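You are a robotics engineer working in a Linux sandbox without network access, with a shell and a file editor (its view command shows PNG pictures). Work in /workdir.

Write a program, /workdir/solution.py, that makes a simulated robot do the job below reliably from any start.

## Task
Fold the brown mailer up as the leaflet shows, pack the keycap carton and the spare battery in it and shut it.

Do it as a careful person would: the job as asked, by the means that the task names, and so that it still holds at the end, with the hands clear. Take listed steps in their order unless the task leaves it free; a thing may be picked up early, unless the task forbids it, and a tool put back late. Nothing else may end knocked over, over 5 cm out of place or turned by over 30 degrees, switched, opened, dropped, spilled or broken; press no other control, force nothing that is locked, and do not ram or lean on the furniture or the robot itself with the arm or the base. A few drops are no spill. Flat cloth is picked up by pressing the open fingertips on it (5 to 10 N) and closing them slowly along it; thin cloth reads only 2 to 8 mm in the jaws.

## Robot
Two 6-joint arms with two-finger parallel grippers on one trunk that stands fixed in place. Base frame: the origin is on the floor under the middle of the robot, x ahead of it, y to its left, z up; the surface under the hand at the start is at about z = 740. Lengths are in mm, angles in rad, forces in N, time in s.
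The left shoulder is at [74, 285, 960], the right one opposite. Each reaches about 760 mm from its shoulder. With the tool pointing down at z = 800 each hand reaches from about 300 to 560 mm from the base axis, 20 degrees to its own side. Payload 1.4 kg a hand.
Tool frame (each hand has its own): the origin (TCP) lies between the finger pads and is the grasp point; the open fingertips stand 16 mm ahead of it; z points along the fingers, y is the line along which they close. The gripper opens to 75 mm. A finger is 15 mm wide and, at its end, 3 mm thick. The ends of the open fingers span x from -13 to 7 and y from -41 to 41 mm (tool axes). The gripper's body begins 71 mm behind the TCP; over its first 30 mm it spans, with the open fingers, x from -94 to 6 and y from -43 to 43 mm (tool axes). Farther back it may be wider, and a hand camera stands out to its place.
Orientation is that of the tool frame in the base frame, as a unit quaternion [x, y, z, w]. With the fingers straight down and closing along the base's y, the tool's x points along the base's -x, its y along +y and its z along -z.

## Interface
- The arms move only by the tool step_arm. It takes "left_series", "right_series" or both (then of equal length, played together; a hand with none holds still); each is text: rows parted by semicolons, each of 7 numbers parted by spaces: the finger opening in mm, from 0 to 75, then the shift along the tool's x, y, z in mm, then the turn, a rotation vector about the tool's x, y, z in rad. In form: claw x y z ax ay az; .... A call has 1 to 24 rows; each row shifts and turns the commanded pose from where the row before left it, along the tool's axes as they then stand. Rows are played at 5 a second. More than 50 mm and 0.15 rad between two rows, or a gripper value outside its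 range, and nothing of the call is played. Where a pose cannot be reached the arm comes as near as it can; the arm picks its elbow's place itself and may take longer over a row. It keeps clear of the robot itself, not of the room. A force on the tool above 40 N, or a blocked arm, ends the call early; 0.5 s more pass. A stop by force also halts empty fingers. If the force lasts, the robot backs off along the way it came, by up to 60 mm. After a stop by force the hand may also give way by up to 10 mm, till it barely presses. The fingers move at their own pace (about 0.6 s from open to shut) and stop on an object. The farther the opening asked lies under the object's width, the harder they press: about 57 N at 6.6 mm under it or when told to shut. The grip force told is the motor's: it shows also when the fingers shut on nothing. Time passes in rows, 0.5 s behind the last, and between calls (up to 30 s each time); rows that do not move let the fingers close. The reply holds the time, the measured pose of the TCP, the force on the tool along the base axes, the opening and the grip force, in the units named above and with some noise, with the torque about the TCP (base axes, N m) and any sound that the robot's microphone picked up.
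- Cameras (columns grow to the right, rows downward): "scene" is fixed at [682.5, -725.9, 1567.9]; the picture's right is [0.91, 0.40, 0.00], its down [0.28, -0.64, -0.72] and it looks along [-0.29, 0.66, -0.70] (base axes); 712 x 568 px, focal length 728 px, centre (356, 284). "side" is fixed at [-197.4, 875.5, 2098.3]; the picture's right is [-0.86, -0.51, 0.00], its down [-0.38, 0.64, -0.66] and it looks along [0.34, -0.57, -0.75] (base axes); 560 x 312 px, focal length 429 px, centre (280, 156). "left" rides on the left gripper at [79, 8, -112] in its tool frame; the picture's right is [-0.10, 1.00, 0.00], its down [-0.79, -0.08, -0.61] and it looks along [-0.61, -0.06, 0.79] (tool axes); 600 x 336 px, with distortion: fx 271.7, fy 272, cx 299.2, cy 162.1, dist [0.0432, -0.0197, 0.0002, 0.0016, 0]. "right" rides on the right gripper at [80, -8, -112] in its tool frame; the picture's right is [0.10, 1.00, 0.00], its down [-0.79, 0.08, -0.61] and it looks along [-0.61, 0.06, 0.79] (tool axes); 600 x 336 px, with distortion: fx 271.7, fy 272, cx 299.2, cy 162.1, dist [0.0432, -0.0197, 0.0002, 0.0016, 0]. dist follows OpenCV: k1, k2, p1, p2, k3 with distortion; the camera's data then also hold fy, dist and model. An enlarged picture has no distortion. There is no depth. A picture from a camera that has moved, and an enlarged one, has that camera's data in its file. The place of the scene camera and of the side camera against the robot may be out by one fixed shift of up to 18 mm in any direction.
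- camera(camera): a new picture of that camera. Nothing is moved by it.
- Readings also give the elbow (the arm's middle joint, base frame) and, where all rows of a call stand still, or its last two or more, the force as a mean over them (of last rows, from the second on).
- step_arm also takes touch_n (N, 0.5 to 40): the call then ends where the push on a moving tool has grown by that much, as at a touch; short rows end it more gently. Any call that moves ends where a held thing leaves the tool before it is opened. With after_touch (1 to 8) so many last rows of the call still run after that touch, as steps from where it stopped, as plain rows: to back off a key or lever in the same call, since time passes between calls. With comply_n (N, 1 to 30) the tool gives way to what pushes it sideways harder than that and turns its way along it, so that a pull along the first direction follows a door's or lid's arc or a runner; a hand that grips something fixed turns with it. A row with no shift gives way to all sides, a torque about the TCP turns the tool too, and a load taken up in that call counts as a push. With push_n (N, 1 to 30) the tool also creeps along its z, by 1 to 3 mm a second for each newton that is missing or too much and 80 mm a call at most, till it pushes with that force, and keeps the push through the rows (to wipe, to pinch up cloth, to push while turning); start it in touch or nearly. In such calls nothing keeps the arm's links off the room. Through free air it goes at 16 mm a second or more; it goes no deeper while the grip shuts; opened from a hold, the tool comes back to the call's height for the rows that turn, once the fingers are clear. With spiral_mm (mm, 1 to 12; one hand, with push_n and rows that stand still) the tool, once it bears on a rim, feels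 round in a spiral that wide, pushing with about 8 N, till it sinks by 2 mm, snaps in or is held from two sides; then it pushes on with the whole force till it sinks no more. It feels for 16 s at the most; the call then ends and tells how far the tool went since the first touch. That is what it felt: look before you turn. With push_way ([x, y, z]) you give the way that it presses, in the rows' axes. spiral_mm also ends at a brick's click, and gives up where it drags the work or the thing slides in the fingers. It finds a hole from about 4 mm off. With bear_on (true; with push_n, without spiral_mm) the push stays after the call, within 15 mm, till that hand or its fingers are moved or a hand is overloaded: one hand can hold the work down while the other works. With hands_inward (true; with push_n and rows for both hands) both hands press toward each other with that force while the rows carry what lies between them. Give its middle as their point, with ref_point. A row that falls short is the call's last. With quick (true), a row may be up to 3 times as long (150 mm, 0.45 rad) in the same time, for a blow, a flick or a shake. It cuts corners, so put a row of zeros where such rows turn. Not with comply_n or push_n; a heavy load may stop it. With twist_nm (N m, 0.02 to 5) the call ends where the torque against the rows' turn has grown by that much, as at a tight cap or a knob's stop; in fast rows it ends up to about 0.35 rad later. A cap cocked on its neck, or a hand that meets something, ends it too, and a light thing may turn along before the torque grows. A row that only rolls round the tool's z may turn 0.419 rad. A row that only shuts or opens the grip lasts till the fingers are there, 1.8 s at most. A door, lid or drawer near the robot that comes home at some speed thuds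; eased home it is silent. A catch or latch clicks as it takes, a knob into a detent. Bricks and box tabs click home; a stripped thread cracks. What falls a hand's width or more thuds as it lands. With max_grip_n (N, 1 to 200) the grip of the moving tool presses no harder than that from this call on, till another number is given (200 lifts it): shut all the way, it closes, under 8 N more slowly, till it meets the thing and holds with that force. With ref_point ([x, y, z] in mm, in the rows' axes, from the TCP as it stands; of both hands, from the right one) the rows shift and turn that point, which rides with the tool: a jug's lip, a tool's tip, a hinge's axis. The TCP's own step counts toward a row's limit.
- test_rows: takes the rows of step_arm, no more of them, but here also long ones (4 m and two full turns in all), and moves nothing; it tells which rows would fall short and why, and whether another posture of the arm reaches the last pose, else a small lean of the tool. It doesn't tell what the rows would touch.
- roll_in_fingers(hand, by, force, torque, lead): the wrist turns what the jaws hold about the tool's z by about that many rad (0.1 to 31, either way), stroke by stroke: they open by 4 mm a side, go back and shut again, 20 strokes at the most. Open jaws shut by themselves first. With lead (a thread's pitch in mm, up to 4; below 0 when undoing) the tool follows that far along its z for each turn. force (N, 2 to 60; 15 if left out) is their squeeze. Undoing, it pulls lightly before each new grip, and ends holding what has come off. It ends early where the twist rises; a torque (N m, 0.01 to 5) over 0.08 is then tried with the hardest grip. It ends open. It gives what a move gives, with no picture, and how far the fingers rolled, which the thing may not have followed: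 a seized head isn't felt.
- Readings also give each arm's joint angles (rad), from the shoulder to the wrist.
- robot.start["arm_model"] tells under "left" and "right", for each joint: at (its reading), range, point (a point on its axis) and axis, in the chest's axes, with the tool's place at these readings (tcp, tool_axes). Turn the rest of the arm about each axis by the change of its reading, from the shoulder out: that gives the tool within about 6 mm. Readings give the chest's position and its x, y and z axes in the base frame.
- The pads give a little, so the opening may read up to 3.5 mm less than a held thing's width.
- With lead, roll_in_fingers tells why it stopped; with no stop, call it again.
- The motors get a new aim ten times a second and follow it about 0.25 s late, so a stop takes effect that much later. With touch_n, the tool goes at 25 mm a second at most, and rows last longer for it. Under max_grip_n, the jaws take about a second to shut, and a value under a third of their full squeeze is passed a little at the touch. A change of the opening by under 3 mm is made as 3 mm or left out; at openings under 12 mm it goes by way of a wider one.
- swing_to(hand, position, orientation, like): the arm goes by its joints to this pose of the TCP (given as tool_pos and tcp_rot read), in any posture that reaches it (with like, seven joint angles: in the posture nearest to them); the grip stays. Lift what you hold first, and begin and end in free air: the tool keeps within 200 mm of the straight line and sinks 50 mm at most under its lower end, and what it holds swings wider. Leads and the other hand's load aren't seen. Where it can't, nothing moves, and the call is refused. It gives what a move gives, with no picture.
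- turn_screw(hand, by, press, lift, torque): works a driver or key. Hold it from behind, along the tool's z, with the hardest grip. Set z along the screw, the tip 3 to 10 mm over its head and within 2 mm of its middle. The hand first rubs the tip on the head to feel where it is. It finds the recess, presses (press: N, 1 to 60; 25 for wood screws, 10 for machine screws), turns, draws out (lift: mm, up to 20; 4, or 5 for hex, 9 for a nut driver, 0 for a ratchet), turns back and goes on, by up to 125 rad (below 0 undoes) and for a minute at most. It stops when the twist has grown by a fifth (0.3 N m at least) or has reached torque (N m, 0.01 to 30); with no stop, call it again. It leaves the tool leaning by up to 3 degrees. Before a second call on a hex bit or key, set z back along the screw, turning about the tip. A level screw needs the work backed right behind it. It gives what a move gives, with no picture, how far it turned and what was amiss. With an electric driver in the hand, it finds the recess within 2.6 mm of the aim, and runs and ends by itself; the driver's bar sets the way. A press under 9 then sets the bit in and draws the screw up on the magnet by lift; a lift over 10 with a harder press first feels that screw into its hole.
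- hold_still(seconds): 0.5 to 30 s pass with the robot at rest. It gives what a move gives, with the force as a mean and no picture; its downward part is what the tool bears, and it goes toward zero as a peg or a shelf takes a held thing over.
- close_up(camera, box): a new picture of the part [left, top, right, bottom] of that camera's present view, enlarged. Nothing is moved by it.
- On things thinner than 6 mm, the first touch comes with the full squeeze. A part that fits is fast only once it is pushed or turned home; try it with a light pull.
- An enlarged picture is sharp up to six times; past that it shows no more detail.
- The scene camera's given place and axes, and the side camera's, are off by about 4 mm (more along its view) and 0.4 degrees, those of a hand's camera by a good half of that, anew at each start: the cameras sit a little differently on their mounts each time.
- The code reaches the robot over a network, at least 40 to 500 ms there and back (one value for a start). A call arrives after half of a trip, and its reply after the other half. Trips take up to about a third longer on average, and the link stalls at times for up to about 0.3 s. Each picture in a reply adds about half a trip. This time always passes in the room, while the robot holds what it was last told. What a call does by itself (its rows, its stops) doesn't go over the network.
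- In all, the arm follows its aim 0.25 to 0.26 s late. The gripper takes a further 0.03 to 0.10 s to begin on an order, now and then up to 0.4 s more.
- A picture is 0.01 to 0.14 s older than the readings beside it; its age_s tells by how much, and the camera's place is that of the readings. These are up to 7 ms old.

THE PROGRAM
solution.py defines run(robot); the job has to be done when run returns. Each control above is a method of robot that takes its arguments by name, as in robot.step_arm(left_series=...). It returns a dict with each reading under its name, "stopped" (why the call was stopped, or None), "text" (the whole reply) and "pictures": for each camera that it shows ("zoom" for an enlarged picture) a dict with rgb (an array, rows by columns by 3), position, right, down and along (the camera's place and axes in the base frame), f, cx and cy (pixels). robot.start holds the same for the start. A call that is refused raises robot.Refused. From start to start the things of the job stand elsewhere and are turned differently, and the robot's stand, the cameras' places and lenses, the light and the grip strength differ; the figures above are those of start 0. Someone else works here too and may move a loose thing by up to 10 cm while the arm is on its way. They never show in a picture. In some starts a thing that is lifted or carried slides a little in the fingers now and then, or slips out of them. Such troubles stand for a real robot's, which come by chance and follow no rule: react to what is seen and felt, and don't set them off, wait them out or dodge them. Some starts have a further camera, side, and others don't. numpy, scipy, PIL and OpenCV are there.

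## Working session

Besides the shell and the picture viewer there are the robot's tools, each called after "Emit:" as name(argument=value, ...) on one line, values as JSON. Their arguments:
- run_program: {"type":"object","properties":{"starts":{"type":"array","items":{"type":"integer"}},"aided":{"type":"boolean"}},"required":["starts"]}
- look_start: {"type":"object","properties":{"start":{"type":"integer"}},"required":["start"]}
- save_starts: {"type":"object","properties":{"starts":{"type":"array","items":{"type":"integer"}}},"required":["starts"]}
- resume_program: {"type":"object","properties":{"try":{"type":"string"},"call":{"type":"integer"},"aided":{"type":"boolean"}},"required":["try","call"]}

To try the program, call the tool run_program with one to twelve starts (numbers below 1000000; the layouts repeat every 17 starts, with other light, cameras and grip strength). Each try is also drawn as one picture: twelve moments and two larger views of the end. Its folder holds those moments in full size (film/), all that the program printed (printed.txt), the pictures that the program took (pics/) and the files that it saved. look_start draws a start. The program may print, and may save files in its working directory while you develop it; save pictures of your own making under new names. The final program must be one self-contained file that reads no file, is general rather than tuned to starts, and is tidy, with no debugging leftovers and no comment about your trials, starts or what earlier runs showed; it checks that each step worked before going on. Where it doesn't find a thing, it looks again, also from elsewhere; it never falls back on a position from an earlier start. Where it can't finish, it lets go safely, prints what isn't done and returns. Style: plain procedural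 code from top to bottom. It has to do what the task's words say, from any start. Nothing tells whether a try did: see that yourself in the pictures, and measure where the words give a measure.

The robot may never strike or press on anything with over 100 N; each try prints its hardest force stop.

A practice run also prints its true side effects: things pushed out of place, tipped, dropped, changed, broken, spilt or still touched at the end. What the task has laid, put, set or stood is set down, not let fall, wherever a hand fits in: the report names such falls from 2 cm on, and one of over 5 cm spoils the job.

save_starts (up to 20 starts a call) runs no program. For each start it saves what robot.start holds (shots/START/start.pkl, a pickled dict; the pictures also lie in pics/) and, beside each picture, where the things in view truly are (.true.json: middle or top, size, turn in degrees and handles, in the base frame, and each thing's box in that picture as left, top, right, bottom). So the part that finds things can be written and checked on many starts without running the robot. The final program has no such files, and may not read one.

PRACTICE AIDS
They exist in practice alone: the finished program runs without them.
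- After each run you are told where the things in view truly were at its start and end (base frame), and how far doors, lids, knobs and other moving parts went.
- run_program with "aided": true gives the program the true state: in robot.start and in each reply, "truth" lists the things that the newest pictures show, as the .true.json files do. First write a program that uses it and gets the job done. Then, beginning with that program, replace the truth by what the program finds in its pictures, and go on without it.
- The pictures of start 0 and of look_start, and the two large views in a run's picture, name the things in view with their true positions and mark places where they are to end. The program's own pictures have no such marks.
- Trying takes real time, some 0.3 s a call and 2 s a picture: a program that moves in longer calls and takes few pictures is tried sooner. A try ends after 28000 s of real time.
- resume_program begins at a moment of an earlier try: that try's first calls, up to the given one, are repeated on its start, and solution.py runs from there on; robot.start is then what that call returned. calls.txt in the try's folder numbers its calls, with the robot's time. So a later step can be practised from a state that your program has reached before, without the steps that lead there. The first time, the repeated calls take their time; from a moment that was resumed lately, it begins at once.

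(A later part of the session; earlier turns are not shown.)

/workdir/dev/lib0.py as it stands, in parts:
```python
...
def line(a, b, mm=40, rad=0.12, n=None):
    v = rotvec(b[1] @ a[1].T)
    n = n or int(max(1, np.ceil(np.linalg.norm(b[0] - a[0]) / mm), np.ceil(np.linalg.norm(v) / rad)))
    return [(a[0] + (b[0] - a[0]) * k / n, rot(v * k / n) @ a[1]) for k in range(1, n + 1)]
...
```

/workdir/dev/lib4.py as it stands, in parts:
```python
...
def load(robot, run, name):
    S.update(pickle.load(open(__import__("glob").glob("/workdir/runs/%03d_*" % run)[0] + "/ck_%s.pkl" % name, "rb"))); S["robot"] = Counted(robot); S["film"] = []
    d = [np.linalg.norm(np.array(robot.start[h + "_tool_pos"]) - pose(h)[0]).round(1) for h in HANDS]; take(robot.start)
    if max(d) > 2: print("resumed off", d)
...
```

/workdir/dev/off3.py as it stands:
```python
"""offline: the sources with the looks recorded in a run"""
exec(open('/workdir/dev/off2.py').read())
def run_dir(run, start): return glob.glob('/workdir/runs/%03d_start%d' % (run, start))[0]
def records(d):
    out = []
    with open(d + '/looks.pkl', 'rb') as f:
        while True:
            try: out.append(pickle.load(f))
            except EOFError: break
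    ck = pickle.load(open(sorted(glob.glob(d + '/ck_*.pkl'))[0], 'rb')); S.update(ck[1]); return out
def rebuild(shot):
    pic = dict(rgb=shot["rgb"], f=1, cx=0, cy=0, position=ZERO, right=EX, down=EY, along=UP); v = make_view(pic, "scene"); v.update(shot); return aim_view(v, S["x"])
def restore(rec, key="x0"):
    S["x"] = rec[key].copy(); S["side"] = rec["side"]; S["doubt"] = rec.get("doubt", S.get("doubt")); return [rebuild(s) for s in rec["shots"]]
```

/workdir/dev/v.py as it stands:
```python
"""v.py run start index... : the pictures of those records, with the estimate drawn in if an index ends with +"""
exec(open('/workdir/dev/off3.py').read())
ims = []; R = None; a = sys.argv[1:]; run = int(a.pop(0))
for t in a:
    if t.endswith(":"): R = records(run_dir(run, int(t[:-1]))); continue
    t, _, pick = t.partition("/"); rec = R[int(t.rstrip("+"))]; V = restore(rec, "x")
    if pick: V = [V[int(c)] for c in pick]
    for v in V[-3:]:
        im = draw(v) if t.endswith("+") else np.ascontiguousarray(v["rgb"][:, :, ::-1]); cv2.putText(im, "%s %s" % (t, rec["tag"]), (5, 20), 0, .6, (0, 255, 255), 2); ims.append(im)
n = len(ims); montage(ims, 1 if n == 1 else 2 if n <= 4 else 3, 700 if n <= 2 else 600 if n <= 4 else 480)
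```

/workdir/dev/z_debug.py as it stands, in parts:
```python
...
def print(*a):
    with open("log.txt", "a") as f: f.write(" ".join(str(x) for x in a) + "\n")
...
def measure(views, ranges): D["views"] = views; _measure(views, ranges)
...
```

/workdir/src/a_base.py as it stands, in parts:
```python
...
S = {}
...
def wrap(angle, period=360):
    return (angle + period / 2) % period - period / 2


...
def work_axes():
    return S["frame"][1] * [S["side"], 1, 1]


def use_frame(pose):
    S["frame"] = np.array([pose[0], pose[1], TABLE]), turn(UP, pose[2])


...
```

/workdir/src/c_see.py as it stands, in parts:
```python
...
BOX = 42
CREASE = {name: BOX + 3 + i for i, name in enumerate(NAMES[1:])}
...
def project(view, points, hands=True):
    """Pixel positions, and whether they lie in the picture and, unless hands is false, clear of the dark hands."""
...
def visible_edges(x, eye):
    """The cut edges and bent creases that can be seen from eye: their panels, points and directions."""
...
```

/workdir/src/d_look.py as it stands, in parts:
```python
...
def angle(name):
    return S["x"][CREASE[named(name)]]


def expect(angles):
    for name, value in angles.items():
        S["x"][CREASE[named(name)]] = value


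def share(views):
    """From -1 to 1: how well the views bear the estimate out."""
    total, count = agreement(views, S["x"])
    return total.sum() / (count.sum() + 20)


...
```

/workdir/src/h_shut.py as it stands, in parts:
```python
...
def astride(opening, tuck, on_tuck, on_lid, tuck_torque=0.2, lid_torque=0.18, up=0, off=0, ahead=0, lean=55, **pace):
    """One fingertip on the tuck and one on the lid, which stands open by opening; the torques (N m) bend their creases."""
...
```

```bash
cd /workdir && python3 dev/v.py 079 5: 17 19 22 24 && grep -h -n "wing" runs/066*/log.txt | cut -c1-220 | tail -20
```

```text
grep: runs/066*/log.txt: No such file or directory
```

View /workdir/pics/v.png

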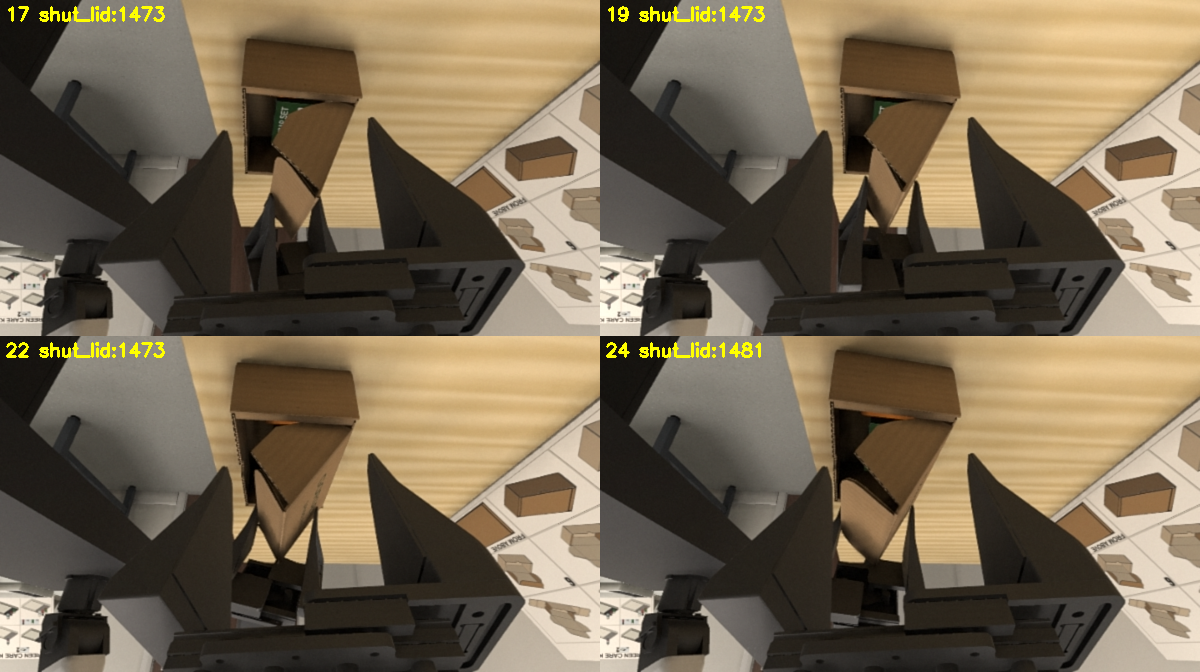

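```bash
cd /workdir && cat dev/v.py | head -30; python3 - <<'E'
import pickle, cv2, numpy as np
R=[]
f=open('runs/079_start5/looks.pkl','rb')
while True:
    try: R.append(pickle.load(f))
    except EOFError: break
ims=[]
for i in (16,18,20,22):
    im=R[i]['shots'][0]['rgb'][10:260,200:400][::-1,::-1]
    im=cv2.resize(im,None,fx=2.2,fy=2.2,interpolation=cv2.INTER_CUBIC)
    im=np.clip(im.astype(float)**0.8*3.6,0,255).astype(np.uint8)
    ims.append(im); print(i,{k:round(v,1) for k,v in R[i]['angles'].items() if 'wing' in k or k in('lid','tuck','back','left inner','left top','left outer','right inner','right top','right outer')})
cv2.imwrite('pics/z.png',np.hstack(ims)[...,::-1])
E
ls runs/066*; grep -n "wing\|lid" runs/066*/printed.txt | cut -c1-200 | tail -30
```

```text
"""v.py run start index... : the pictures of those records, with the estimate drawn in if an index ends with +"""
exec(open('/workdir/dev/off3.py').read())
ims = []; R = None; a = sys.argv[1:]; run = int(a.pop(0))
for t in a:
    if t.endswith(":"): R = records(run_dir(run, int(t[:-1]))); continue
    t, _, pick = t.partition("/"); rec = R[int(t.rstrip("+"))]; V = restore(rec, "x")
    if pick: V = [V[int(c)] for c in pick]
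    for v in V[-3:]:
        im = draw(v) if t.endswith("+") else np.ascontiguousarray(v["rgb"][:, :, ::-1]); cv2.putText(im, "%s %s" % (t, rec["tag"]), (5, 20), 0, .6, (0, 255, 255), 2); ims.append(im)
n = len(ims); montage(ims, 1 if n == 1 else 2 if n <= 4 else 3, 700 if n <= 2 else 600 if n <= 4 else 480)
16 {'right inner': 86.4, 'left wing': 84.5, 'right top': 92.9, 'tuck': 120.1, 'right outer': 89.6, 'lid': 15.5, 'left top': 93.6, 'back': 91.2, 'right wing': 89.8, 'left outer': 89.6}
18 {'right inner': 86.4, 'left wing': 84.5, 'right top': 92.9, 'tuck': 125.3, 'right outer': 89.6, 'lid': 25.3, 'left inner': 85.7, 'left top': 93.6, 'back': 91.3, 'right wing': 89.7}
20 {'right inner': 86.4, 'left wing': 84.5, 'right top': 92.9, 'tuck': 120.6, 'right outer': 89.6, 'lid': 27.0, 'left inner': 85.7, 'left top': 93.6, 'back': 91.3, 'right wing': 89.7}
22 {'right inner': 86.4, 'left wing': 86.4, 'right top': 92.9, 'tuck': 117.3, 'right outer': 89.6, 'lid': 34.4, 'left inner': 85.7, 'left top': 93.6, 'back': 91.3, 'right wing': 89.7}
calls.txt
ck_286.pkl
ck_289.pkl
ck_291.pkl
ck_293.pkl
ck_295.pkl
ck_297.pkl
ck_300.pkl
ck_305.pkl
ck_309.pkl
ck_312.pkl
ck_314.pkl
ck_316.pkl
ck_318.pkl
ck_320.pkl
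ck_323.pkl
ck_328.pkl
ck_332.pkl
ck_334.pkl
ck_336.pkl
ck_339.pkl
ck_341.pkl
ck_344.pkl
ck_347.pkl
ck_350.pkl
ck_352.pkl
ck_354.pkl
ck_356.pkl
ck_358.pkl
ck_360.pkl
ck_362.pkl
ck_364.pkl
ck_366.pkl
ck_368.pkl
ck_372.pkl
ck_376.pkl
film
film.pkl
film.png
pics
printed.txt
solution.py
1:[behind wing t=494 #286] box [0 0 0] +0  | H -10 -10 18 (1 -0 -18 |21|) W 135 107 84 (-0.2 0.2 -0.0)
2:[wing 18 t=496 #289] box [0 0 0] +0 back=91 lid=-15 wingR=26 | H -5 -8 21 (4 2 -18 |18|) W 124 71 91 (-2.1 -1.0 1.1)
3:[wing 35 t=498 #291] box [0 0 0] +0 wingR=44 | H -4 -8 21 (4 1 -18 |16|) W 117 61 97 (-1.0 -1.5 1.6)
4:[wing 55 t=499 #293] box [0 0 0] +0 wingR=53 | H -5 -9 20 (4 1 -18 |17|) W 111 58 102 (-2.7 -0.5 1.3)
5:[wing 90 t=501 #295] box [0 0 0] +0 lid=-19 wingR=97 | H -5 -10 20 (3 -1 -17 |21|) W 80 54 112 (-1.6 -0.1 -0.2)
6:[wing 120 t=502 #297] box [0 0 0] +0 lid=-23 wingR=122 | H -5 -10 20 (3 -1 -17 |20|) W 57 58 118 (-1.3 0.9 -0.3)
7:[wing peak t=505 #300] box [0 0 0] +0 lid=-20 wingR=154 | H -7 -8 19 (2 -0 -17 |21|) W 27 68 116 (-1.5 0.1 -0.2)
8:[wing rest t=513 #305] box [0 0 0] +0 wingR=88 | H -9 -8 18 (0 -1 -16 |20|) W 174 63 149 (0.0 -0.3 0.5)
9:[behind wing t=524 #309] box [0 0 0] +0  | H -11 -14 19 (1 1 -20 |22|) W 132 107 83 (1.0 -0.5 0.4)
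10:[wing 18 t=526 #312] box [0 0 0] +0 wingL=27 | H -5 -12 23 (4 3 -20 |16|) W 123 70 88 (-1.2 -1.5 1.7)
11:[wing 35 t=528 #314] box [0 0 0] +0 wingL=42 | H -5 -12 23 (4 3 -20 |16|) W 117 62 93 (-0.6 -1.7 2.3)
12:[wing 55 t=530 #316] box [0 0 0] +0 wingL=56 | H -5 -12 22 (4 2 -20 |16|) W 109 58 98 (-0.7 -1.7 2.8)
13:[wing 90 t=532 #318] box [0 0 0] +0 wingL=103 | H -5 -13 22 (4 1 -20 |22|) W 77 55 111 (-0.4 -0.1 0.9)
14:[wing 120 t=534 #320] box [0 0 0] +0 wingL=127 lid=-23 | H -5 -13 21 (4 1 -20 |19|) W 55 60 116 (-0.4 0.6 0.1)
15:[wing peak t=536 #323] box [0 0 0] +0 wingL=151 lid=-22 | H -7 -12 21 (2 1 -19 |22|) W 24 70 115 (-0.8 0.4 0.5)
16:[wing rest t=544 #328] box [0 0 0] +0 wingL=86 | H -8 -11 20 (1 1 -19 |21|) W 172 67 148 (1.2 -1.0 1.1)
18:[pinched t=555 #334] box [0 2 0] +0 lid=-19 tuck=7 | H -24 98 194 (-1 -0 0 |2|) W 201 -2 200 (-0.4 0.4 -0.5)
20:[tuck peak t=559 #336] box [0 1 0] +0 lid=-23 tuck=98 | H -26 61 166 (-1 -3 -6 |8|) W 201 -2 200 (-0.5 0.4 -0.6)
23:[left out t=567 #344] box [0 1 0] +0 lid=-14 tuck=92 | H -57 8 202 (-2 -3 0 |3|) W 27 83 161 (-0.1 -0.5 -3.6)
24:[116 t=568 #347] box [0 1 0] +0 lid=-10 tuck=105 | H -57 8 202 (-2 -3 0 |3|) W 28 75 155 (-1.2 0.3 -5.1)
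25:[down t=572 #350] box [0 1 0] +0 lid=11 | H -200 -10 117 (-1 -1 2 |3|) W 19 14 155 (-0.2 0.1 -4.3)
26:[down t=574 #352] box [0 1 0] +0 lid=25 tuck=101 | H -200 -10 117 (-1 -1 2 |4|) W 20 -11 141 (-0.4 1.1 -3.8)
27:[down t=575 #354] box [0 1 0] +0 lid=36 | H -200 -9 118 (-1 -1 2 |4|) W 19 -29 123 (0.1 0.8 -4.3)
28:[down t=577 #356] box [0 2 0] +1 wingL=88 lid=49 tuck=103 | H -201 -9 118 (-1 -1 1 |4|) W 20 -38 101 (-0.2 0.8 -4.5)
29:[down t=578 #358] box [0 2 0] +1 lid=60 tuck=108 | H -201 -9 118 (-0 -1 1 |4|) W 20 -41 81 (0.9 0.9 -3.3)
30:[down t=580 #360] box [0 3 0] +1 lid=65 tuck=106 | H -201 -9 118 (-0 -1 1 |3|) W 20 -44 70 (0.3 0.6 -3.9)
31:[shut t=582 #362] box [ 0 -5  0] +0 front=90 lid=68 tuck=104 | H -201 -9 118 (-0 -1 1 |4|) W 15 18 74 (0.1 -1.9 -5.0)
32:[shut t=583 #364] box [ 0 -5  0] +0 lid=71 tuck=103 | H -201 -9 118 (-0 -0 1 |4|) W 15 16 74 (0.0 -1.8 -4.3)
33:[shut t=585 #366] box [  1 -13   0] -2 lid=89 tuck=91 | H -201 -9 118 (-0 -0 1 |2|) W 18 -5 64 (-0.2 -1.2 -5.2)
34:[shut t=586 #368] box [  2 -14   0] -2 lid=91 tuck=88 | H -201 -8 118 (-0 -0 1 |3|) W 21 -9 60 (-0.2 -1.3 -8.2)
```

View /workdir/pics/z.png

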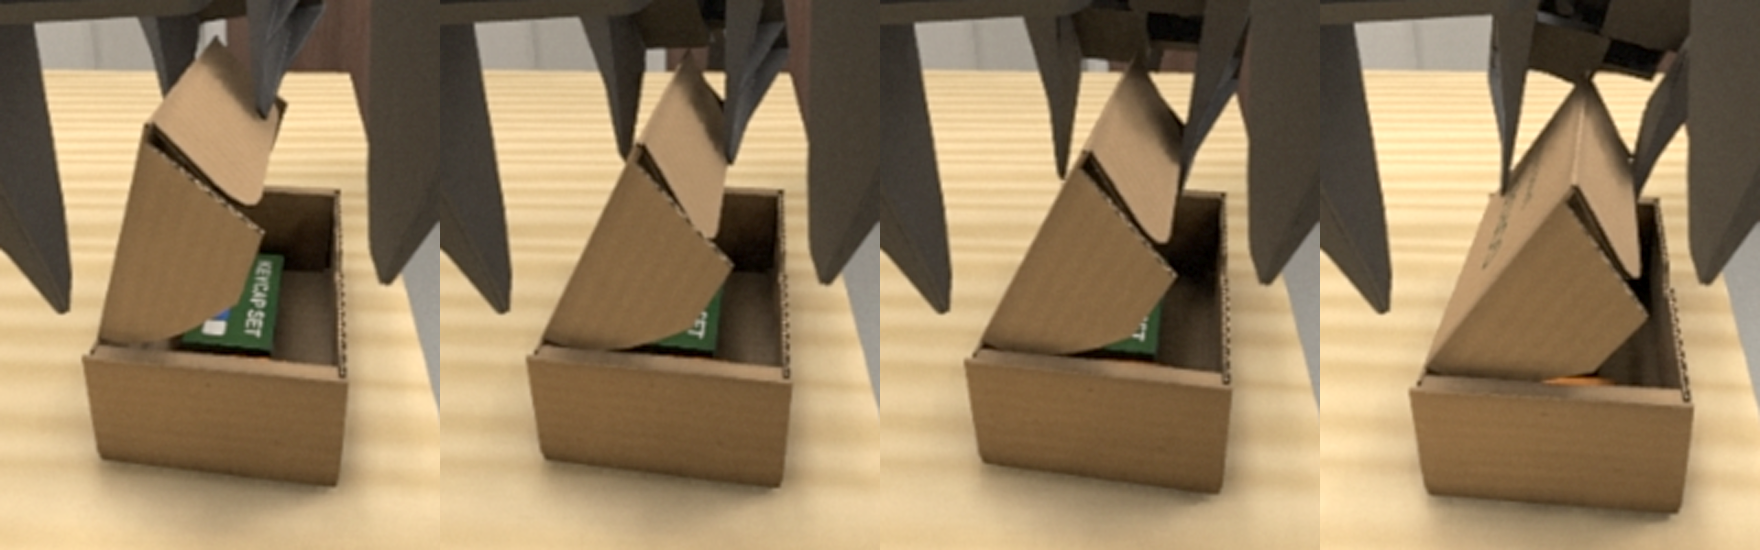

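```bash
cd /workdir && cat dev/off3.py && cat > /tmp/p.py <<'E'
exec(open('/workdir/dev/off3.py').read())
R = records(run_dir(79, 5)); ims=[]
for i, W, g, op in ((14,(18,11,149),42,85),(16,(17,-13,132),48,67),(18,(17,-27,108),57,50),(20,(18,-32,89),63,37)):
    rec=R[i]; V=restore(rec,"x"); S["side"]=1; use_frame(S["x"][BOX:BOX+3])
    for n,a in rec["angles"].items(): S["x"][CREASE[n]]=a
    p=rec["pose"]+rec["off"]; S["x"][BOX:BOX+3]=p
    v=V[0]; im=np.ascontiguousarray(v["rgb"][:,:,::-1]); k=3; im=cv2.resize(im,None,fx=k,fy=k,interpolation=cv2.INTER_CUBIC)
    im=np.clip(im.astype(float)**0.8*3.6,0,255).astype(np.uint8)
    _,pts,_=visible_edges(S["x"],v["eye"])
    for u in project(v,pts)[0]: cv2.circle(im,tuple(int(c*k) for c in u),1,(0,255,0),-1)
    on_lid = np.interp(op, [30, 42, 55, 70, 85, 100, 130], [37, 40, 50, 62, 76, 85, 88])
    w=astride(op,116,42,on_lid,lean=np.interp(op,[37,62],[45,55])); print(op,w["grip"],g,(work_axes().T@w["R"]).round(2).T.tolist())
    P=S["frame"][0]+work_axes()@np.array(W,float); tcp=P-w["R"]@(w["at"]*[1,g/w["grip"],1])
    for sy in(-1,1):
        for sx in(-7,7):
            a,b=[project(v,(tcp+w["R"]@[sx,sy*g/2,z])[None])[0][0]*k for z in(16,-60)]
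            cv2.line(im,tuple(a.astype(int)),tuple(b.astype(int)),(0,0,255) if sx>0 else (255,0,0),1)
    ims.append(im[10*k:270*k,220*k:380*k][::-1,::-1])
cv2.imwrite('pics/z.png',np.hstack(ims))
E
python3 /tmp/p.py
```

```text
"""offline: the sources with the looks recorded in a run"""
exec(open('/workdir/dev/off2.py').read())
def run_dir(run, start): return glob.glob('/workdir/runs/%03d_start%d' % (run, start))[0]
def records(d):
    out = []
    with open(d + '/looks.pkl', 'rb') as f:
        while True:
            try: out.append(pickle.load(f))
            except EOFError: break
    ck = pickle.load(open(sorted(glob.glob(d + '/ck_*.pkl'))[0], 'rb')); S.update(ck[1]); return out
def rebuild(shot):
    pic = dict(rgb=shot["rgb"], f=1, cx=0, cy=0, position=ZERO, right=EX, down=EY, along=UP); v = make_view(pic, "scene"); v.update(shot); return aim_view(v, S["x"])
def restore(rec, key="x0"):
    S["x"] = rec[key].copy(); S["side"] = rec["side"]; S["doubt"] = rec.get("doubt", S.get("doubt")); return [rebuild(s) for s in rec["shots"]]Traceback (most recent call last):
  File "/tmp/p.py", line 12, in <module>
    w=astride(op,116,42,on_lid,lean=np.interp(op,[37,62],[45,55])); print(op,w["grip"],g,(work_axes().T@w["R"]).round(2).T.tolist())
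      ^^^^^^^
NameError: name 'astride' is not defined
```

View /workdir/pics/z.png

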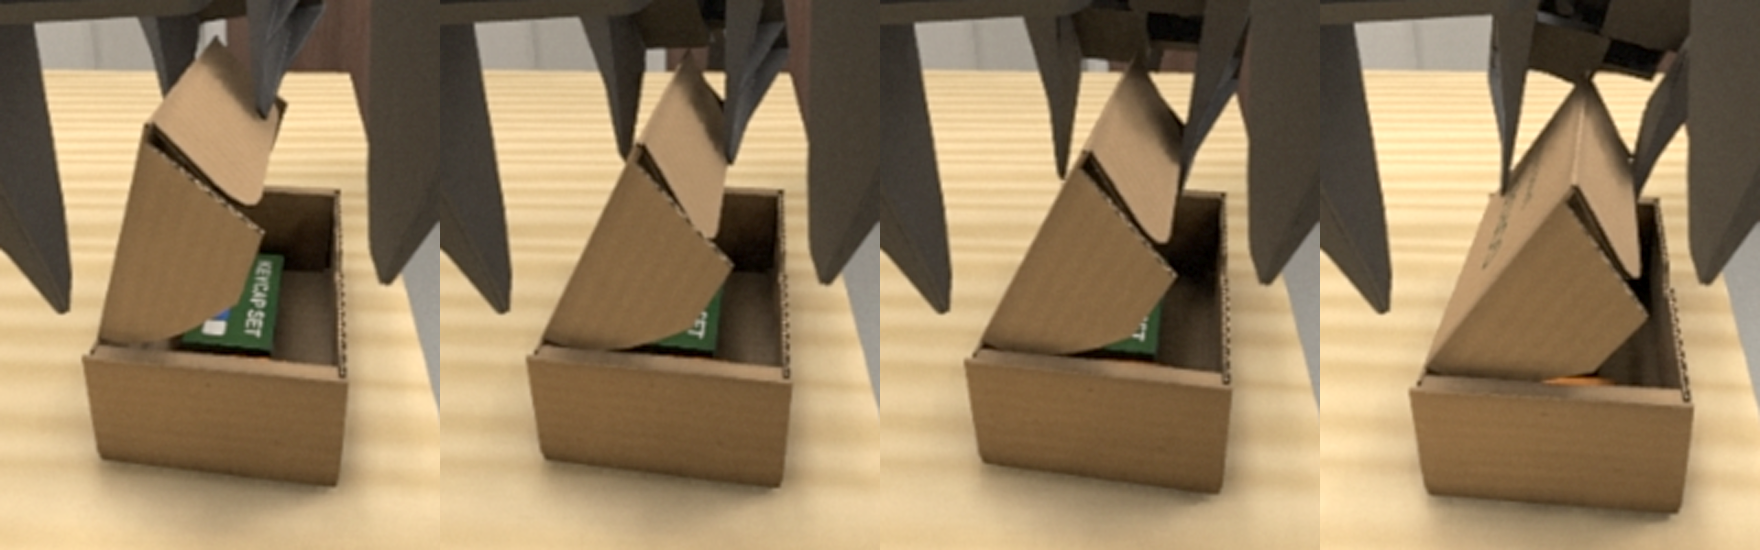

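```bash
cd /workdir && head -12 dev/off2.py; sed -i "1a for _f in ('f_fold','g_pack','h_shut'): exec(open('/workdir/src/%s.py'%_f).read())" /tmp/p.py && python3 /tmp/p.py
```

```text
"""offline: the sources with recorded pictures"""
import sys, glob, pickle, time
for f in ('a_base', 'b_model', 'c_see', 'd_look'): exec(open('/workdir/src/%s.py' % f).read())
exec(open('/workdir/dev/st0.py').read())
np.set_printoptions(precision=1, suppress=True, linewidth=200)
TN = {"front wall": "front", "back wall": "back", "lid": "lid", "tuck flap": "tuck"}
for w in ("left ", "right "): TN.update({w + "front ear": w + "front ear", w + "back ear": w + "back ear", w + "lid wing": w + "wing", w + "outer wall": w + "outer", w + "wall top": w + "top", w + "inner wall": w + "inner"})
def reset(start):
    S.update(arm={h: load_arm(start, h) for h in HANDS}, x=FIRST_GUESS.copy(), slide={h: np.zeros(6) for h in HANDS}, prev={h: np.array(start[h + "_joint angles"])[JOINTS] for h in HANDS if h + "_joint angles" in start}, doubt=np.diag(FIRST_DOUBT ** 2), push={h: ZERO for h in HANDS}, read={})
def old_view(rec):
    tag, c, pic, tr, st = rec
    for h in HANDS:
85 42.30396231564634 42 [[0.55, -0.26, -0.79], [-0.17, -0.96, 0.2], [-0.82, 0.03, -0.57]]
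67 49.78292176627262 48 [[0.54, -0.28, -0.79], [-0.18, -0.96, 0.21], [-0.82, 0.03, -0.57]]
50 58.30305979155119 57 [[0.63, -0.17, -0.76], [-0.13, -0.98, 0.11], [-0.77, 0.03, -0.64]]
37 63.348089022790404 63 [[0.71, 0.01, -0.71], [-0.02, -1.0, -0.04], [-0.71, 0.04, -0.71]]
```

View /workdir/pics/z.png

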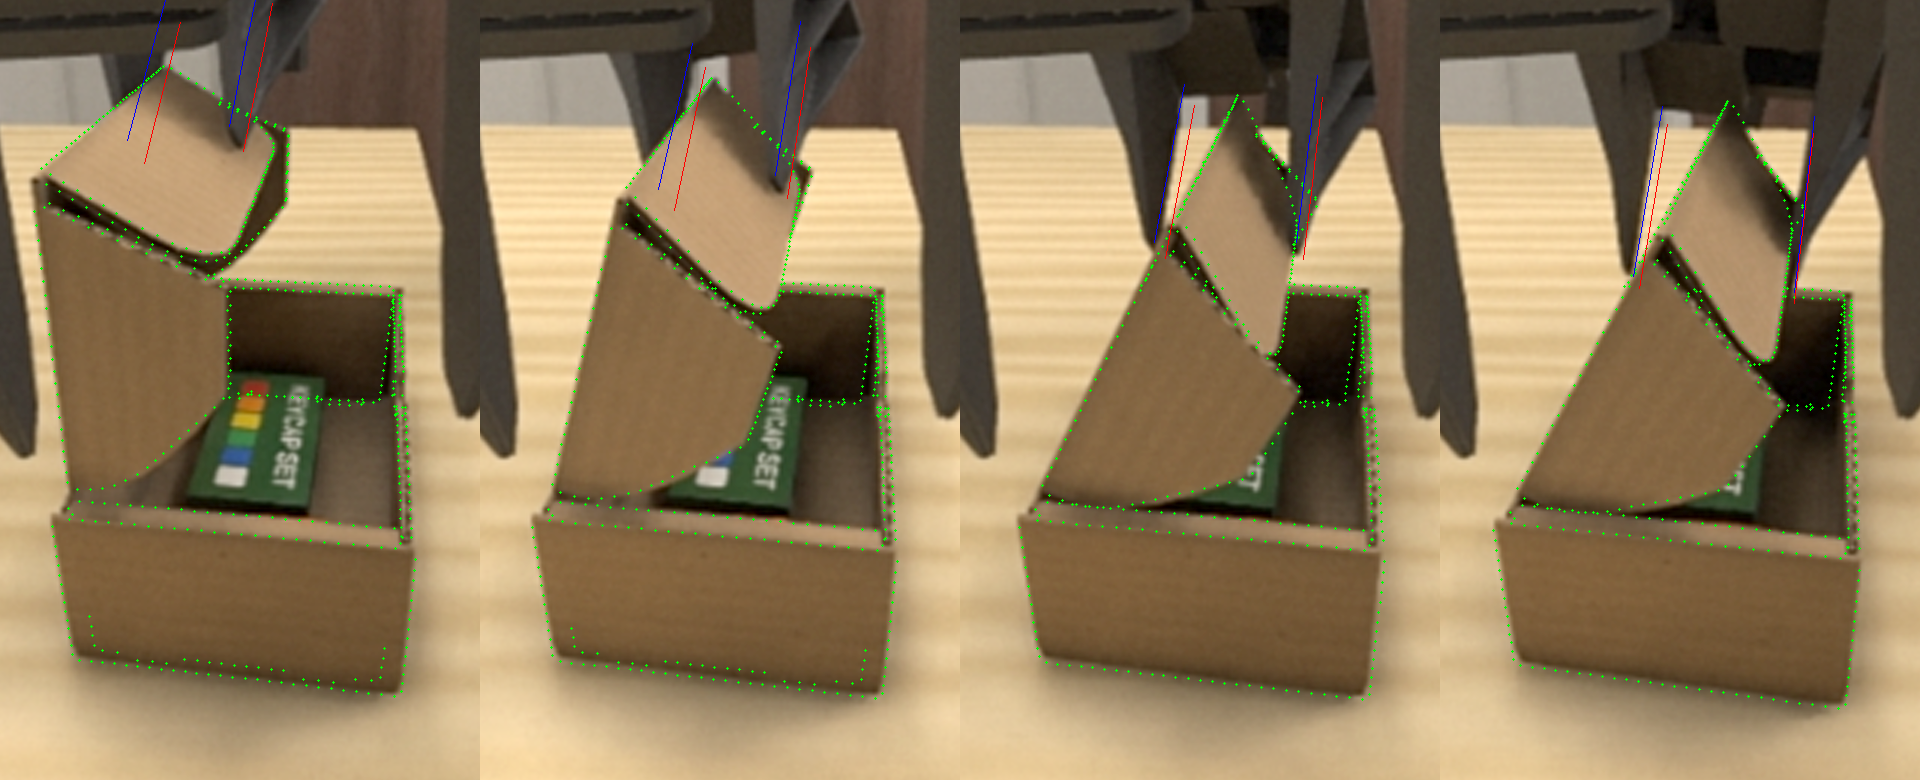

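```bash
cd /workdir && python3 dev/v.py 079 5: 3 6 7 8; cat dev/t13.py | head -40; sed -n 1,60p dev/dry2.py
```

```text
exec(open('/workdir/dev/t12.py').read().split('if __name__ == "__main__":\n  S["side"]')[0])
for st in ((130,116,44,95,10),(130,116,42,85,2),(115,116,42,78,0),(97,116,42,68,0),(80,116,42,56,0),(62,116,42,44,0),(48,116,42,38,0),(37,117,42,36,0),(27,116,40,34,0)):
  for lean in (55,45,35):
    out=[]
    for pose in ([365, 0, -90], [378, -15, -93], [395, 15, -87]):
        at(pose); S["side"]=1
        w=astride(*st[:4],off=st[4],lean=lean); a=ev("right",w,dict(lid=90-st[0],tuck=st[1]))
        S["side"]=-1; l=ev("left",pinch(130,116,20,0,0,20,35,45,22),dict(lid=-40,tuck=116)) if st[0]==130 else None
        out.append("%.2f(j%d)/%.0f"%(a["m"],a["j"],a["miss"])+(" gap%.0f"%cKDTree(a["X"]).query(l["X"],distance_upper_bound=99)[0].min() if l else ""))
    print(st,lean,"g%.0f"%w["grip"],out,a["near"],"x%.0f"%a["x"])
"""dry run of the sources: reach, joint limits and clearances"""
import sys, glob, pickle
src = "".join(open(f).read() for f in sorted(glob.glob('/workdir/src/*.py'))); exec(compile(src, 'solution.py', 'exec'))
_c = open('/workdir/dev/clear.py').read(); _c = _c[:_c.index('def check(')].replace("fk(h, q, True)", "chain(h, q)").replace("[.3, .5, .1]", "np.array([.3, .5, .1])"); exec(_c)
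np.set_printoptions(precision=1, suppress=True, linewidth=200)
FREE = 20; ALL = False
def setup(d='/workdir/runs/067_start0'):
    st = pickle.load(open(d + '/start.pkl', 'rb')); begin(type("R", (), dict(start=st)))
def play(Q, **kw):
    n = max(len(s) for s in Q.values()); lim = {}; near = {}; gp = cg = (999, 0); dqm = (0, 0, ''); zmin = xmin = 999
    tree, N = scene_tree({k: round(S["x"][i]) for k, i in CREASE.items()}); bp, bR = np.r_[S["x"][BOX:BOX + 2], TABLE], turn(UP, S["x"][BOX + 2])
    for k in range(n):
        for h, st in Q.items():
            q, dq, g, F = st[min(k, len(st) - 1)]; S["q"][h] = q; S["push"][h] = F; S["grip"][h] = g; S["sent"][h] = q + dq
        if k % 2 and k < n - 1: continue
        X = {}; C = {}
        for h in HANDS:
            q = S["q"][h]; Xw, back = arm_pts(h, q, 2 * round(S["grip"][h] / 2)); X[h] = (Xw - bp) @ bR; C[h] = arm_pts(h, S["sent"][h], 2 * round(S["grip"][h] / 2))[0]
            if h not in Q: continue
            dqm = max(dqm, (np.degrees(np.abs(S["sent"][h] - q).max()), np.degrees(np.linalg.norm(rotvec(fk(h, q)[1] @ fk(h, S["sent"][h])[1].T))), h[0]))
            L = S["arm"][h]["limits"]; qs = S["sent"][h]; m = np.minimum(qs - L[:, 0], L[:, 1] - qs); lim[h] = min(lim.get(h, (9, 0)), (m.min(), m.argmin()))
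            zmin = min(zmin, X[h][back > 80, 2].min()); low = C[h][C[h][:, 2] < 915]; xmin = min(xmin, low[:, 0].min() if len(low) else 999)
            if tree:
                d, i = tree.query(X[h][back > FREE], distance_upper_bound=16); ok = np.isfinite(d)
                for p in set(N[i[ok]]): key = h[0] + ":" + p.replace(" ", ""); near[key] = min(near.get(key, (99,)), (d[ok][N[i[ok]] == p].min() - 1.5, k))
        gp = min(gp, (cKDTree(X["left"]).query(X["right"], distance_upper_bound=80)[0].min(), k)); cg = min(cg, (cKDTree(C["left"]).query(C["right"], distance_upper_bound=80)[0].min(), k))
    f = sys._getframe(2)
    t = " ".join(filter(None, [" ".join("%s-lim%.2f(j%d)" % (h[0], *v) for h, v in lim.items() if v[0] < .1), "gap%.0f@%d" % gp if gp[0] < 25 else "", "CMD%.0f@%d" % cg if cg[0] < 25 else "", "dq%.1f/%.1f%s" % dqm if dqm[0] > 11 else "", "z%.0f" % zmin if zmin < 20 else "", "x%.0f" % xmin if xmin < 180 else "", " ".join("%s %.0f@%d" % (k, *v) for k, v in sorted(near.items(), key=lambda t: t[1]) if v[0] < 6)]))
    if t or ALL: print("  %s:%d rows %d" % (f.f_code.co_name, f.f_lineno, n), t)
    D["rows"] += n + 3
D = dict(rows=0)
def look(): use_frame(S["x"][BOX:BOX + 3])
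def glance(r): pass
def wait(s): pass
def true_joints(h): return S["q"].get(h, read_joints(h))
def at(pose, **angles):
    S["x"][BOX:BOX + 3] = pose; use_frame(pose); expect({k.replace("_", " "): v for k, v in angles.items()})
def go(f, *a):
    print(f.__name__, S["side"])
    try: f(*a)
    except Trouble as t: print("  TROUBLE", t, [(x.name, x.lineno) for x in __import__("traceback").extract_tb(t.__traceback__)][1:3])
    rest()
```

View /workdir/pics/v.png

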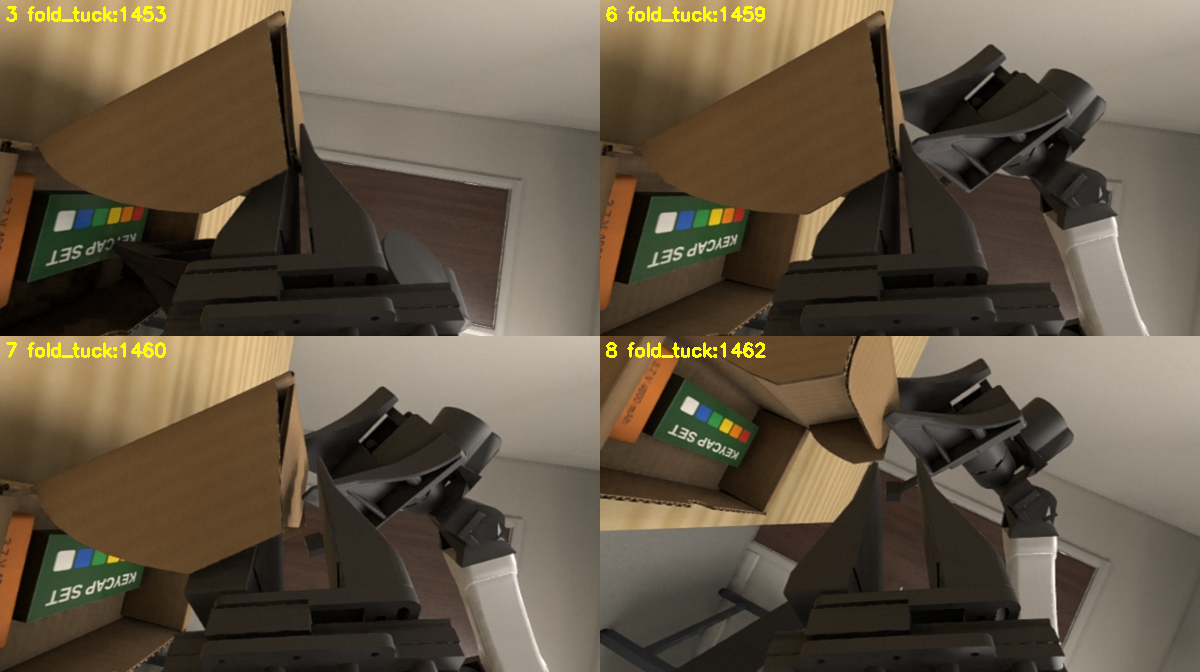

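```bash
cd /workdir && cat > /tmp/q.py <<'E'
exec(open('/workdir/dev/off3.py').read())
for run, idx in ((79, range(9,25)), (78, range(9,20))):
  R = records(run_dir(run, 5)); x=None; prev={}
  for i in idx:
    rec=R[i]; V=restore(rec,"x")
    if x is not None: S["x"]=x
    else: expect({"lid":-40,"tuck":116})
    prev.update(rec["angles"]); t=time.time()
    lid=angle("lid"); 
    measure(V,{"lid":(lid-9,lid+21),"tuck":(84,141)})
    x=S["x"].copy(); e=x[BOX:BOX+3]-rec["pose"]-rec["off"]; e[2]=wrap(e[2])
    print(i,"box err",e," ".join("%s %.0f(%+.1f)"%(n,prev[n],angle(n)-prev[n]) for n in("lid","tuck","left wing","right wing","back")),"sh %.2f %.1fs"%(share(V),time.time()-t))
E
python3 /tmp/q.py
```

```text
9 box err [ 0.1 -1.1 -0.3] lid -32(-3.3) tuck 122(+0.4) left wing 84(+1.4) right wing 90(-2.4) back 90(+1.6) sh 0.72 0.2s
10 box err [ 0.4 -0.6 -0.2] lid -26(-3.0) tuck 120(+0.1) left wing 84(+0.5) right wing 90(-1.8) back 90(+1.7) sh 0.76 0.2s
11 box err [ 0.4 -0.5 -0.2] lid -19(-2.2) tuck 119(+0.1) left wing 84(+0.1) right wing 90(-0.9) back 90(+1.2) sh 0.78 0.2s
12 box err [ 0.3 -0.4 -0.2] lid -12(-2.2) tuck 119(+0.7) left wing 84(+2.4) right wing 90(+0.2) back 90(+1.3) sh 0.76 0.2s
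13 box err [ 0.4 -0.5 -0.3] lid -7(-1.3) tuck 118(+0.2) left wing 84(+1.9) right wing 90(+1.1) back 91(+0.8) sh 0.77 0.2s
14 box err [ 0.1 -0.7 -0.4] lid 0(+0.5) tuck 119(+0.8) left wing 84(+1.9) right wing 90(+1.7) back 91(-0.3) sh 0.80 0.2s
15 box err [ 0.2 -0.5 -0.4] lid 7(-0.4) tuck 119(+0.1) left wing 84(+2.6) right wing 90(+2.1) back 91(+0.2) sh 0.76 0.2s
16 box err [ 0.1 -1.2 -0.5] lid 16(-0.3) tuck 120(+0.9) left wing 84(+2.3) right wing 90(+2.2) back 91(+0.2) sh 0.80 0.2s
17 box err [ 0.1 -1.1 -0.4] lid 22(-0.8) tuck 122(+1.1) left wing 84(+1.3) right wing 90(+2.3) back 91(+0.4) sh 0.74 0.2s
18 box err [ 0.8 -0.9 -0.7] lid 25(-0.6) tuck 125(+0.4) left wing 84(-0.2) right wing 90(+2.4) back 91(+0.2) sh 0.66 0.2s
19 box err [ 0.2 -0.7  0.1] lid 28(-1.0) tuck 126(-0.4) left wing 84(-1.3) right wing 90(+2.6) back 91(+0.1) sh 0.67 0.2s
20 box err [-0.1 -1.5 -0.2] lid 27(-0.6) tuck 121(+0.0) left wing 84(-1.3) right wing 90(+2.8) back 91(+0.2) sh 0.75 0.2s
21 box err [ 0.3 -4.2 -0.8] lid 30(-0.5) tuck 119(-0.0) left wing 85(-2.3) right wing 90(+2.9) back 91(+0.1) sh 0.71 0.2s
22 box err [-0.9 -4.5 -1. ] lid 34(+4.4) tuck 117(+1.4) left wing 86(+0.8) right wing 90(+2.8) back 91(-0.9) sh 0.64 0.2s
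23 box err [ 1.9 -5.3  0.3] lid 28(+0.4) tuck 101(-0.6) left wing 86(-1.6) right wing 90(+2.5) back 91(-0.3) sh 0.66 0.2s
24 box err [ 1.7 -2.4  0.8] lid 29(-0.4) tuck 101(+0.2) left wing 86(-1.9) right wing 90(+2.4) back 91(+0.1) sh 0.68 0.2s
9 box err [ 1.2 -1.4  0.1] lid -33(-2.1) tuck 130(-0.3) left wing 84(+0.5) right wing 90(-2.2) back 90(+1.3) sh 0.69 0.2s
10 box err [ 1.1 -1.  -0.4] lid -21(-2.2) tuck 141(-0.5) left wing 84(+0.2) right wing 90(-1.4) back 90(+1.3) sh 0.77 0.2s
11 box err [ 1.1 -1.  -0.4] lid -10(-0.9) tuck 136(-5.6) left wing 84(+0.8) right wing 90(-0.4) back 91(+0.7) sh 0.72 0.2s
12 box err [ 3.  -0.8  1.4] lid -6(+2.1) tuck 133(+8.1) left wing 84(+1.9) right wing 90(-0.5) back 91(-0.2) sh 0.65 0.2s
13 box err [ 8.7 -4.4  5.7] lid -15(+2.3) tuck 88(-0.6) left wing 84(-2.9) right wing 90(-1.0) back 91(-0.2) sh 0.41 0.2s
14 box err [ 7.5 -8.1  4. ] lid -13(+3.8) tuck 91(-2.7) left wing 84(-6.2) right wing 90(-1.9) back 91(-0.5) sh 0.44 0.2s
15 box err [ 12.2 -21.8   2.1] lid -11(+10.9) tuck 95(-7.1) left wing 84(-8.6) right wing 90(-3.0) back 91(-1.8) sh -0.13 0.2s
16 box err [ 17.4 -26.6  -3.1] lid -9(+7.7) tuck 97(+5.2) left wing 84(-7.9) right wing 90(-3.4) back 91(+0.3) sh -0.31 0.2s
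17 box err [ 29.8 -35.5   0. ] lid -6(+20.0) tuck 104(-8.6) left wing 84(-5.9) right wing 90(-4.0) back 91(-1.2) sh -0.24 0.2s
18 box err [ 31.2 -33.9  -0.2] lid -5(+21.1) tuck 104(-10.0) left wing 84(-3.4) right wing 90(-4.4) back 91(-1.6) sh -0.26 0.2s
19 box err [ 37.  -33.8  -0.5] lid -4(+23.5) tuck 103(-16.2) left wing 84(-1.5) right wing 90(-4.5) back 91(-1.4) sh -0.22 0.2s
```

```bash
cd /workdir && cat dev/t12.py | head -40; cat dev/clear.py | head -50
```

```text
exec(open('/workdir/dev/t11.py').read().split('if __name__')[0])
def ev(h, w, angles, g=None, free=22):
    q, miss = posture(h, w); L = S["arm"][h]["limits"]; qq = q + levers(h, q, w["at"]) @ w["push"] / STIFFNESS
    m = np.minimum(qq - L[:, 0], L[:, 1] - qq); Xw, back = arm_pts(h, q, 2 * round((w["grip"] or 0) / 2))
    X = (Xw - np.r_[S["x"][BOX:BOX + 2], TABLE]) @ turn(UP, S["x"][BOX + 2]); near = {}
    full = {n: 90 for n in NAMES[1:]}; full.update({"left wing": 87, "right wing": 87}); full.update(angles)
    tree, N = scene_tree(full); d, i = tree.query(X[back > free], distance_upper_bound=14); ok = np.isfinite(d)
    for p in set(N[i[ok]]): near[str(p)] = round(d[ok][N[i[ok]] == p].min() - 1.5)
    low = Xw[Xw[:, 2] < 915]
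    return dict(miss=miss, m=m.min(), j=m.argmin(), near=near, x=low[:, 0].min(initial=999), X=X, q=q)
def show(r): return "e%.0f m%.2f(j%d) x%.0f %s" % (r["miss"], r["m"], r["j"], r["x"], r["near"])
def pinch(opening, tuck, grip, down=0, back=0, out=0, r=33, skew=48, x=27, **pace):
    c, s = cos_sin(skew); square = frame([-s, -c, 0], np.array([c, -s, 0]))
    poses = folded(dict(back=90, lid=90 - opening, tuck=tuck)); Q, t = poses["tuck"]
    at = TIP + square.T @ (out * square[:, 2] - r * EY)
    return way(Q @ [x, 220, 1.5] + t, Q @ square, grip, at, poses["lid"][0] @ [0, -down, -back], **pace)
if __name__ == "__main__":
  S["side"] = -1
  for skew, x, r in ((48, 27, 33), (48, 20, 36), (40, 27, 33), (35, 27, 33), (55, 20, 38)):
    for wide in (116, 122, 128):
        out = []
        for pose in ([365, 0, -90], [378, 15, -87], [395, -15, -93]):
            at(pose); a = ev("left", pinch(wide, 116, 0, 6, 1.5, 0, r, skew, x), dict(lid=90 - wide, tuck=116)); b = ev("left", pinch(wide, 116, 20, 0, 0, 40, r, skew, x), dict(lid=90 - wide, tuck=116))
            c = ev("left", pinch(112, 12, 50, 0, 0, 0, r, skew, x), dict(lid=-22, tuck=0))
            out.append("%.2f/%.0f %.2f/%.0f %.2f/%.0f" % (a["m"], a["miss"], b["m"], b["miss"], c["m"], c["miss"]))
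        print(skew, x, r, wide, out, a["near"], b["near"], "x%.0f" % b["x"])
import cv2, itertools
from functools import lru_cache
from scipy.spatial import cKDTree
def grid(a, b, s=5): return np.linspace(a, b, max(2, int(abs(b - a) / s) + 1))
@lru_cache(None)
def hand_pts(h, g):
    P = []
    for b in grid(0, 87, 4):
        t = min(24, 2.5 + .167 * b if b < 27 else 7 + .4 * (b - 27))
        for x in grid(max(-94, -6 - .93 * b - max(0, b - 47) * .4), 6.5, 6):
            for y in (g / 2, g / 2 + t): P += [(x, y, 16 - b), (x, -y, 16 - b)]
    for x in grid(-94, 6, 8):
        for y in grid(-43, 43, 8): P += [(x, y, -71), (x, y, -101)]
    for z in grid(-101, -195, 10):
        for a in grid(0, 6.1, .35): P.append((-44.5 + 33 * np.cos(a), 33 * np.sin(a), z))
    c = np.array([79, 8 if h == "left" else -8, -112.]); al = np.array([-.61, 0, .79]); dn = np.array([-.79, 0, -.61])
    for a in (-13, 0, 13):
        for b in (-13, 0, 13):
            for d in (-28, -14, 0): P.append(c + a * dn + [0, b, 0] + d * al)
    for t in grid(0, 1, .08):
        for y in (-6, 6): P.append(np.array([-10, y, -115]) * (1 - t) + (c - 20 * al + [0, y, 0]) * t)
    return np.array(P, float)
def cyl(a, b, r):
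    R = frame(b - a, [.3, .5, .1]); t = np.linspace(0, 2 * np.pi, 16, endpoint=False); ring = r * (np.outer(np.cos(t), R[:, 0]) + np.outer(np.sin(t), R[:, 1]))
    return np.vstack([a + (b - a) * s + ring for s in grid(0, 1, 12 / np.linalg.norm(b - a))] + [a + ring / 2, b + ring / 2])
def arm_pts(h, q, g):
    p, R, pts, axs = fk(h, q, True); P = hand_pts(h, g); w = p + R @ [-44.5, 0, -166]; d = unit(pts[4] - w)
    A = [P @ R.T + p, cyl(w - 40 * d, w + 90 * d, 33), cyl(pts[3] - 35 * axs[3], pts[3] + 35 * axs[3], 33), cyl(pts[3], w + 30 * d, 30), cyl(pts[3], pts[2], 42)]
    X = np.vstack(A); back = np.r_[16 - P[:, 2], np.full(len(X) - len(P), 300)]
    return X, back
FLAT = {}
for n, (_, _, _, o) in PANELS.items():
    o = np.array(o, "f4"); lo, hi = o.min(0), o.max(0)
    FLAT[n] = np.array([(x, y, 1.5) for x in grid(lo[0], hi[0], 3) for y in grid(lo[1], hi[1], 3) if cv2.pointPolygonTest(o, (float(x), float(y)), True) > -.5])
_T = {}
def scene_tree(angles):
    key = repr(angles)
    if key not in _T:
        P = []; N = []
        for angle in angles if isinstance(angles, list) else [angles]:
            T = folded(angle)
            for n in PANELS:
                if abs(T[n][0][2, 2] - 1) + abs(T[n][1][2]) > .01: P.append(FLAT[n] @ T[n][0].T + T[n][1]); N += [n] * len(P[-1])
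        _T[key] = (cKDTree(np.vstack(P)) if P else None, np.array(N))
    return _T[key]
def check(h, angles, p, R, g, at, free=25):
    q, e = reach(h, way(p, R, g, at)); lim = S["arm"][h]["lim"]; Xw, back = arm_pts(h, q, g); X = (Xw - S["bp"]) @ S["bR"]
    tree, N = scene_tree(angles); near = {}
    if tree:
        d, i = tree.query(X[back > free], distance_upper_bound=40); ok = np.isfinite(d)
```

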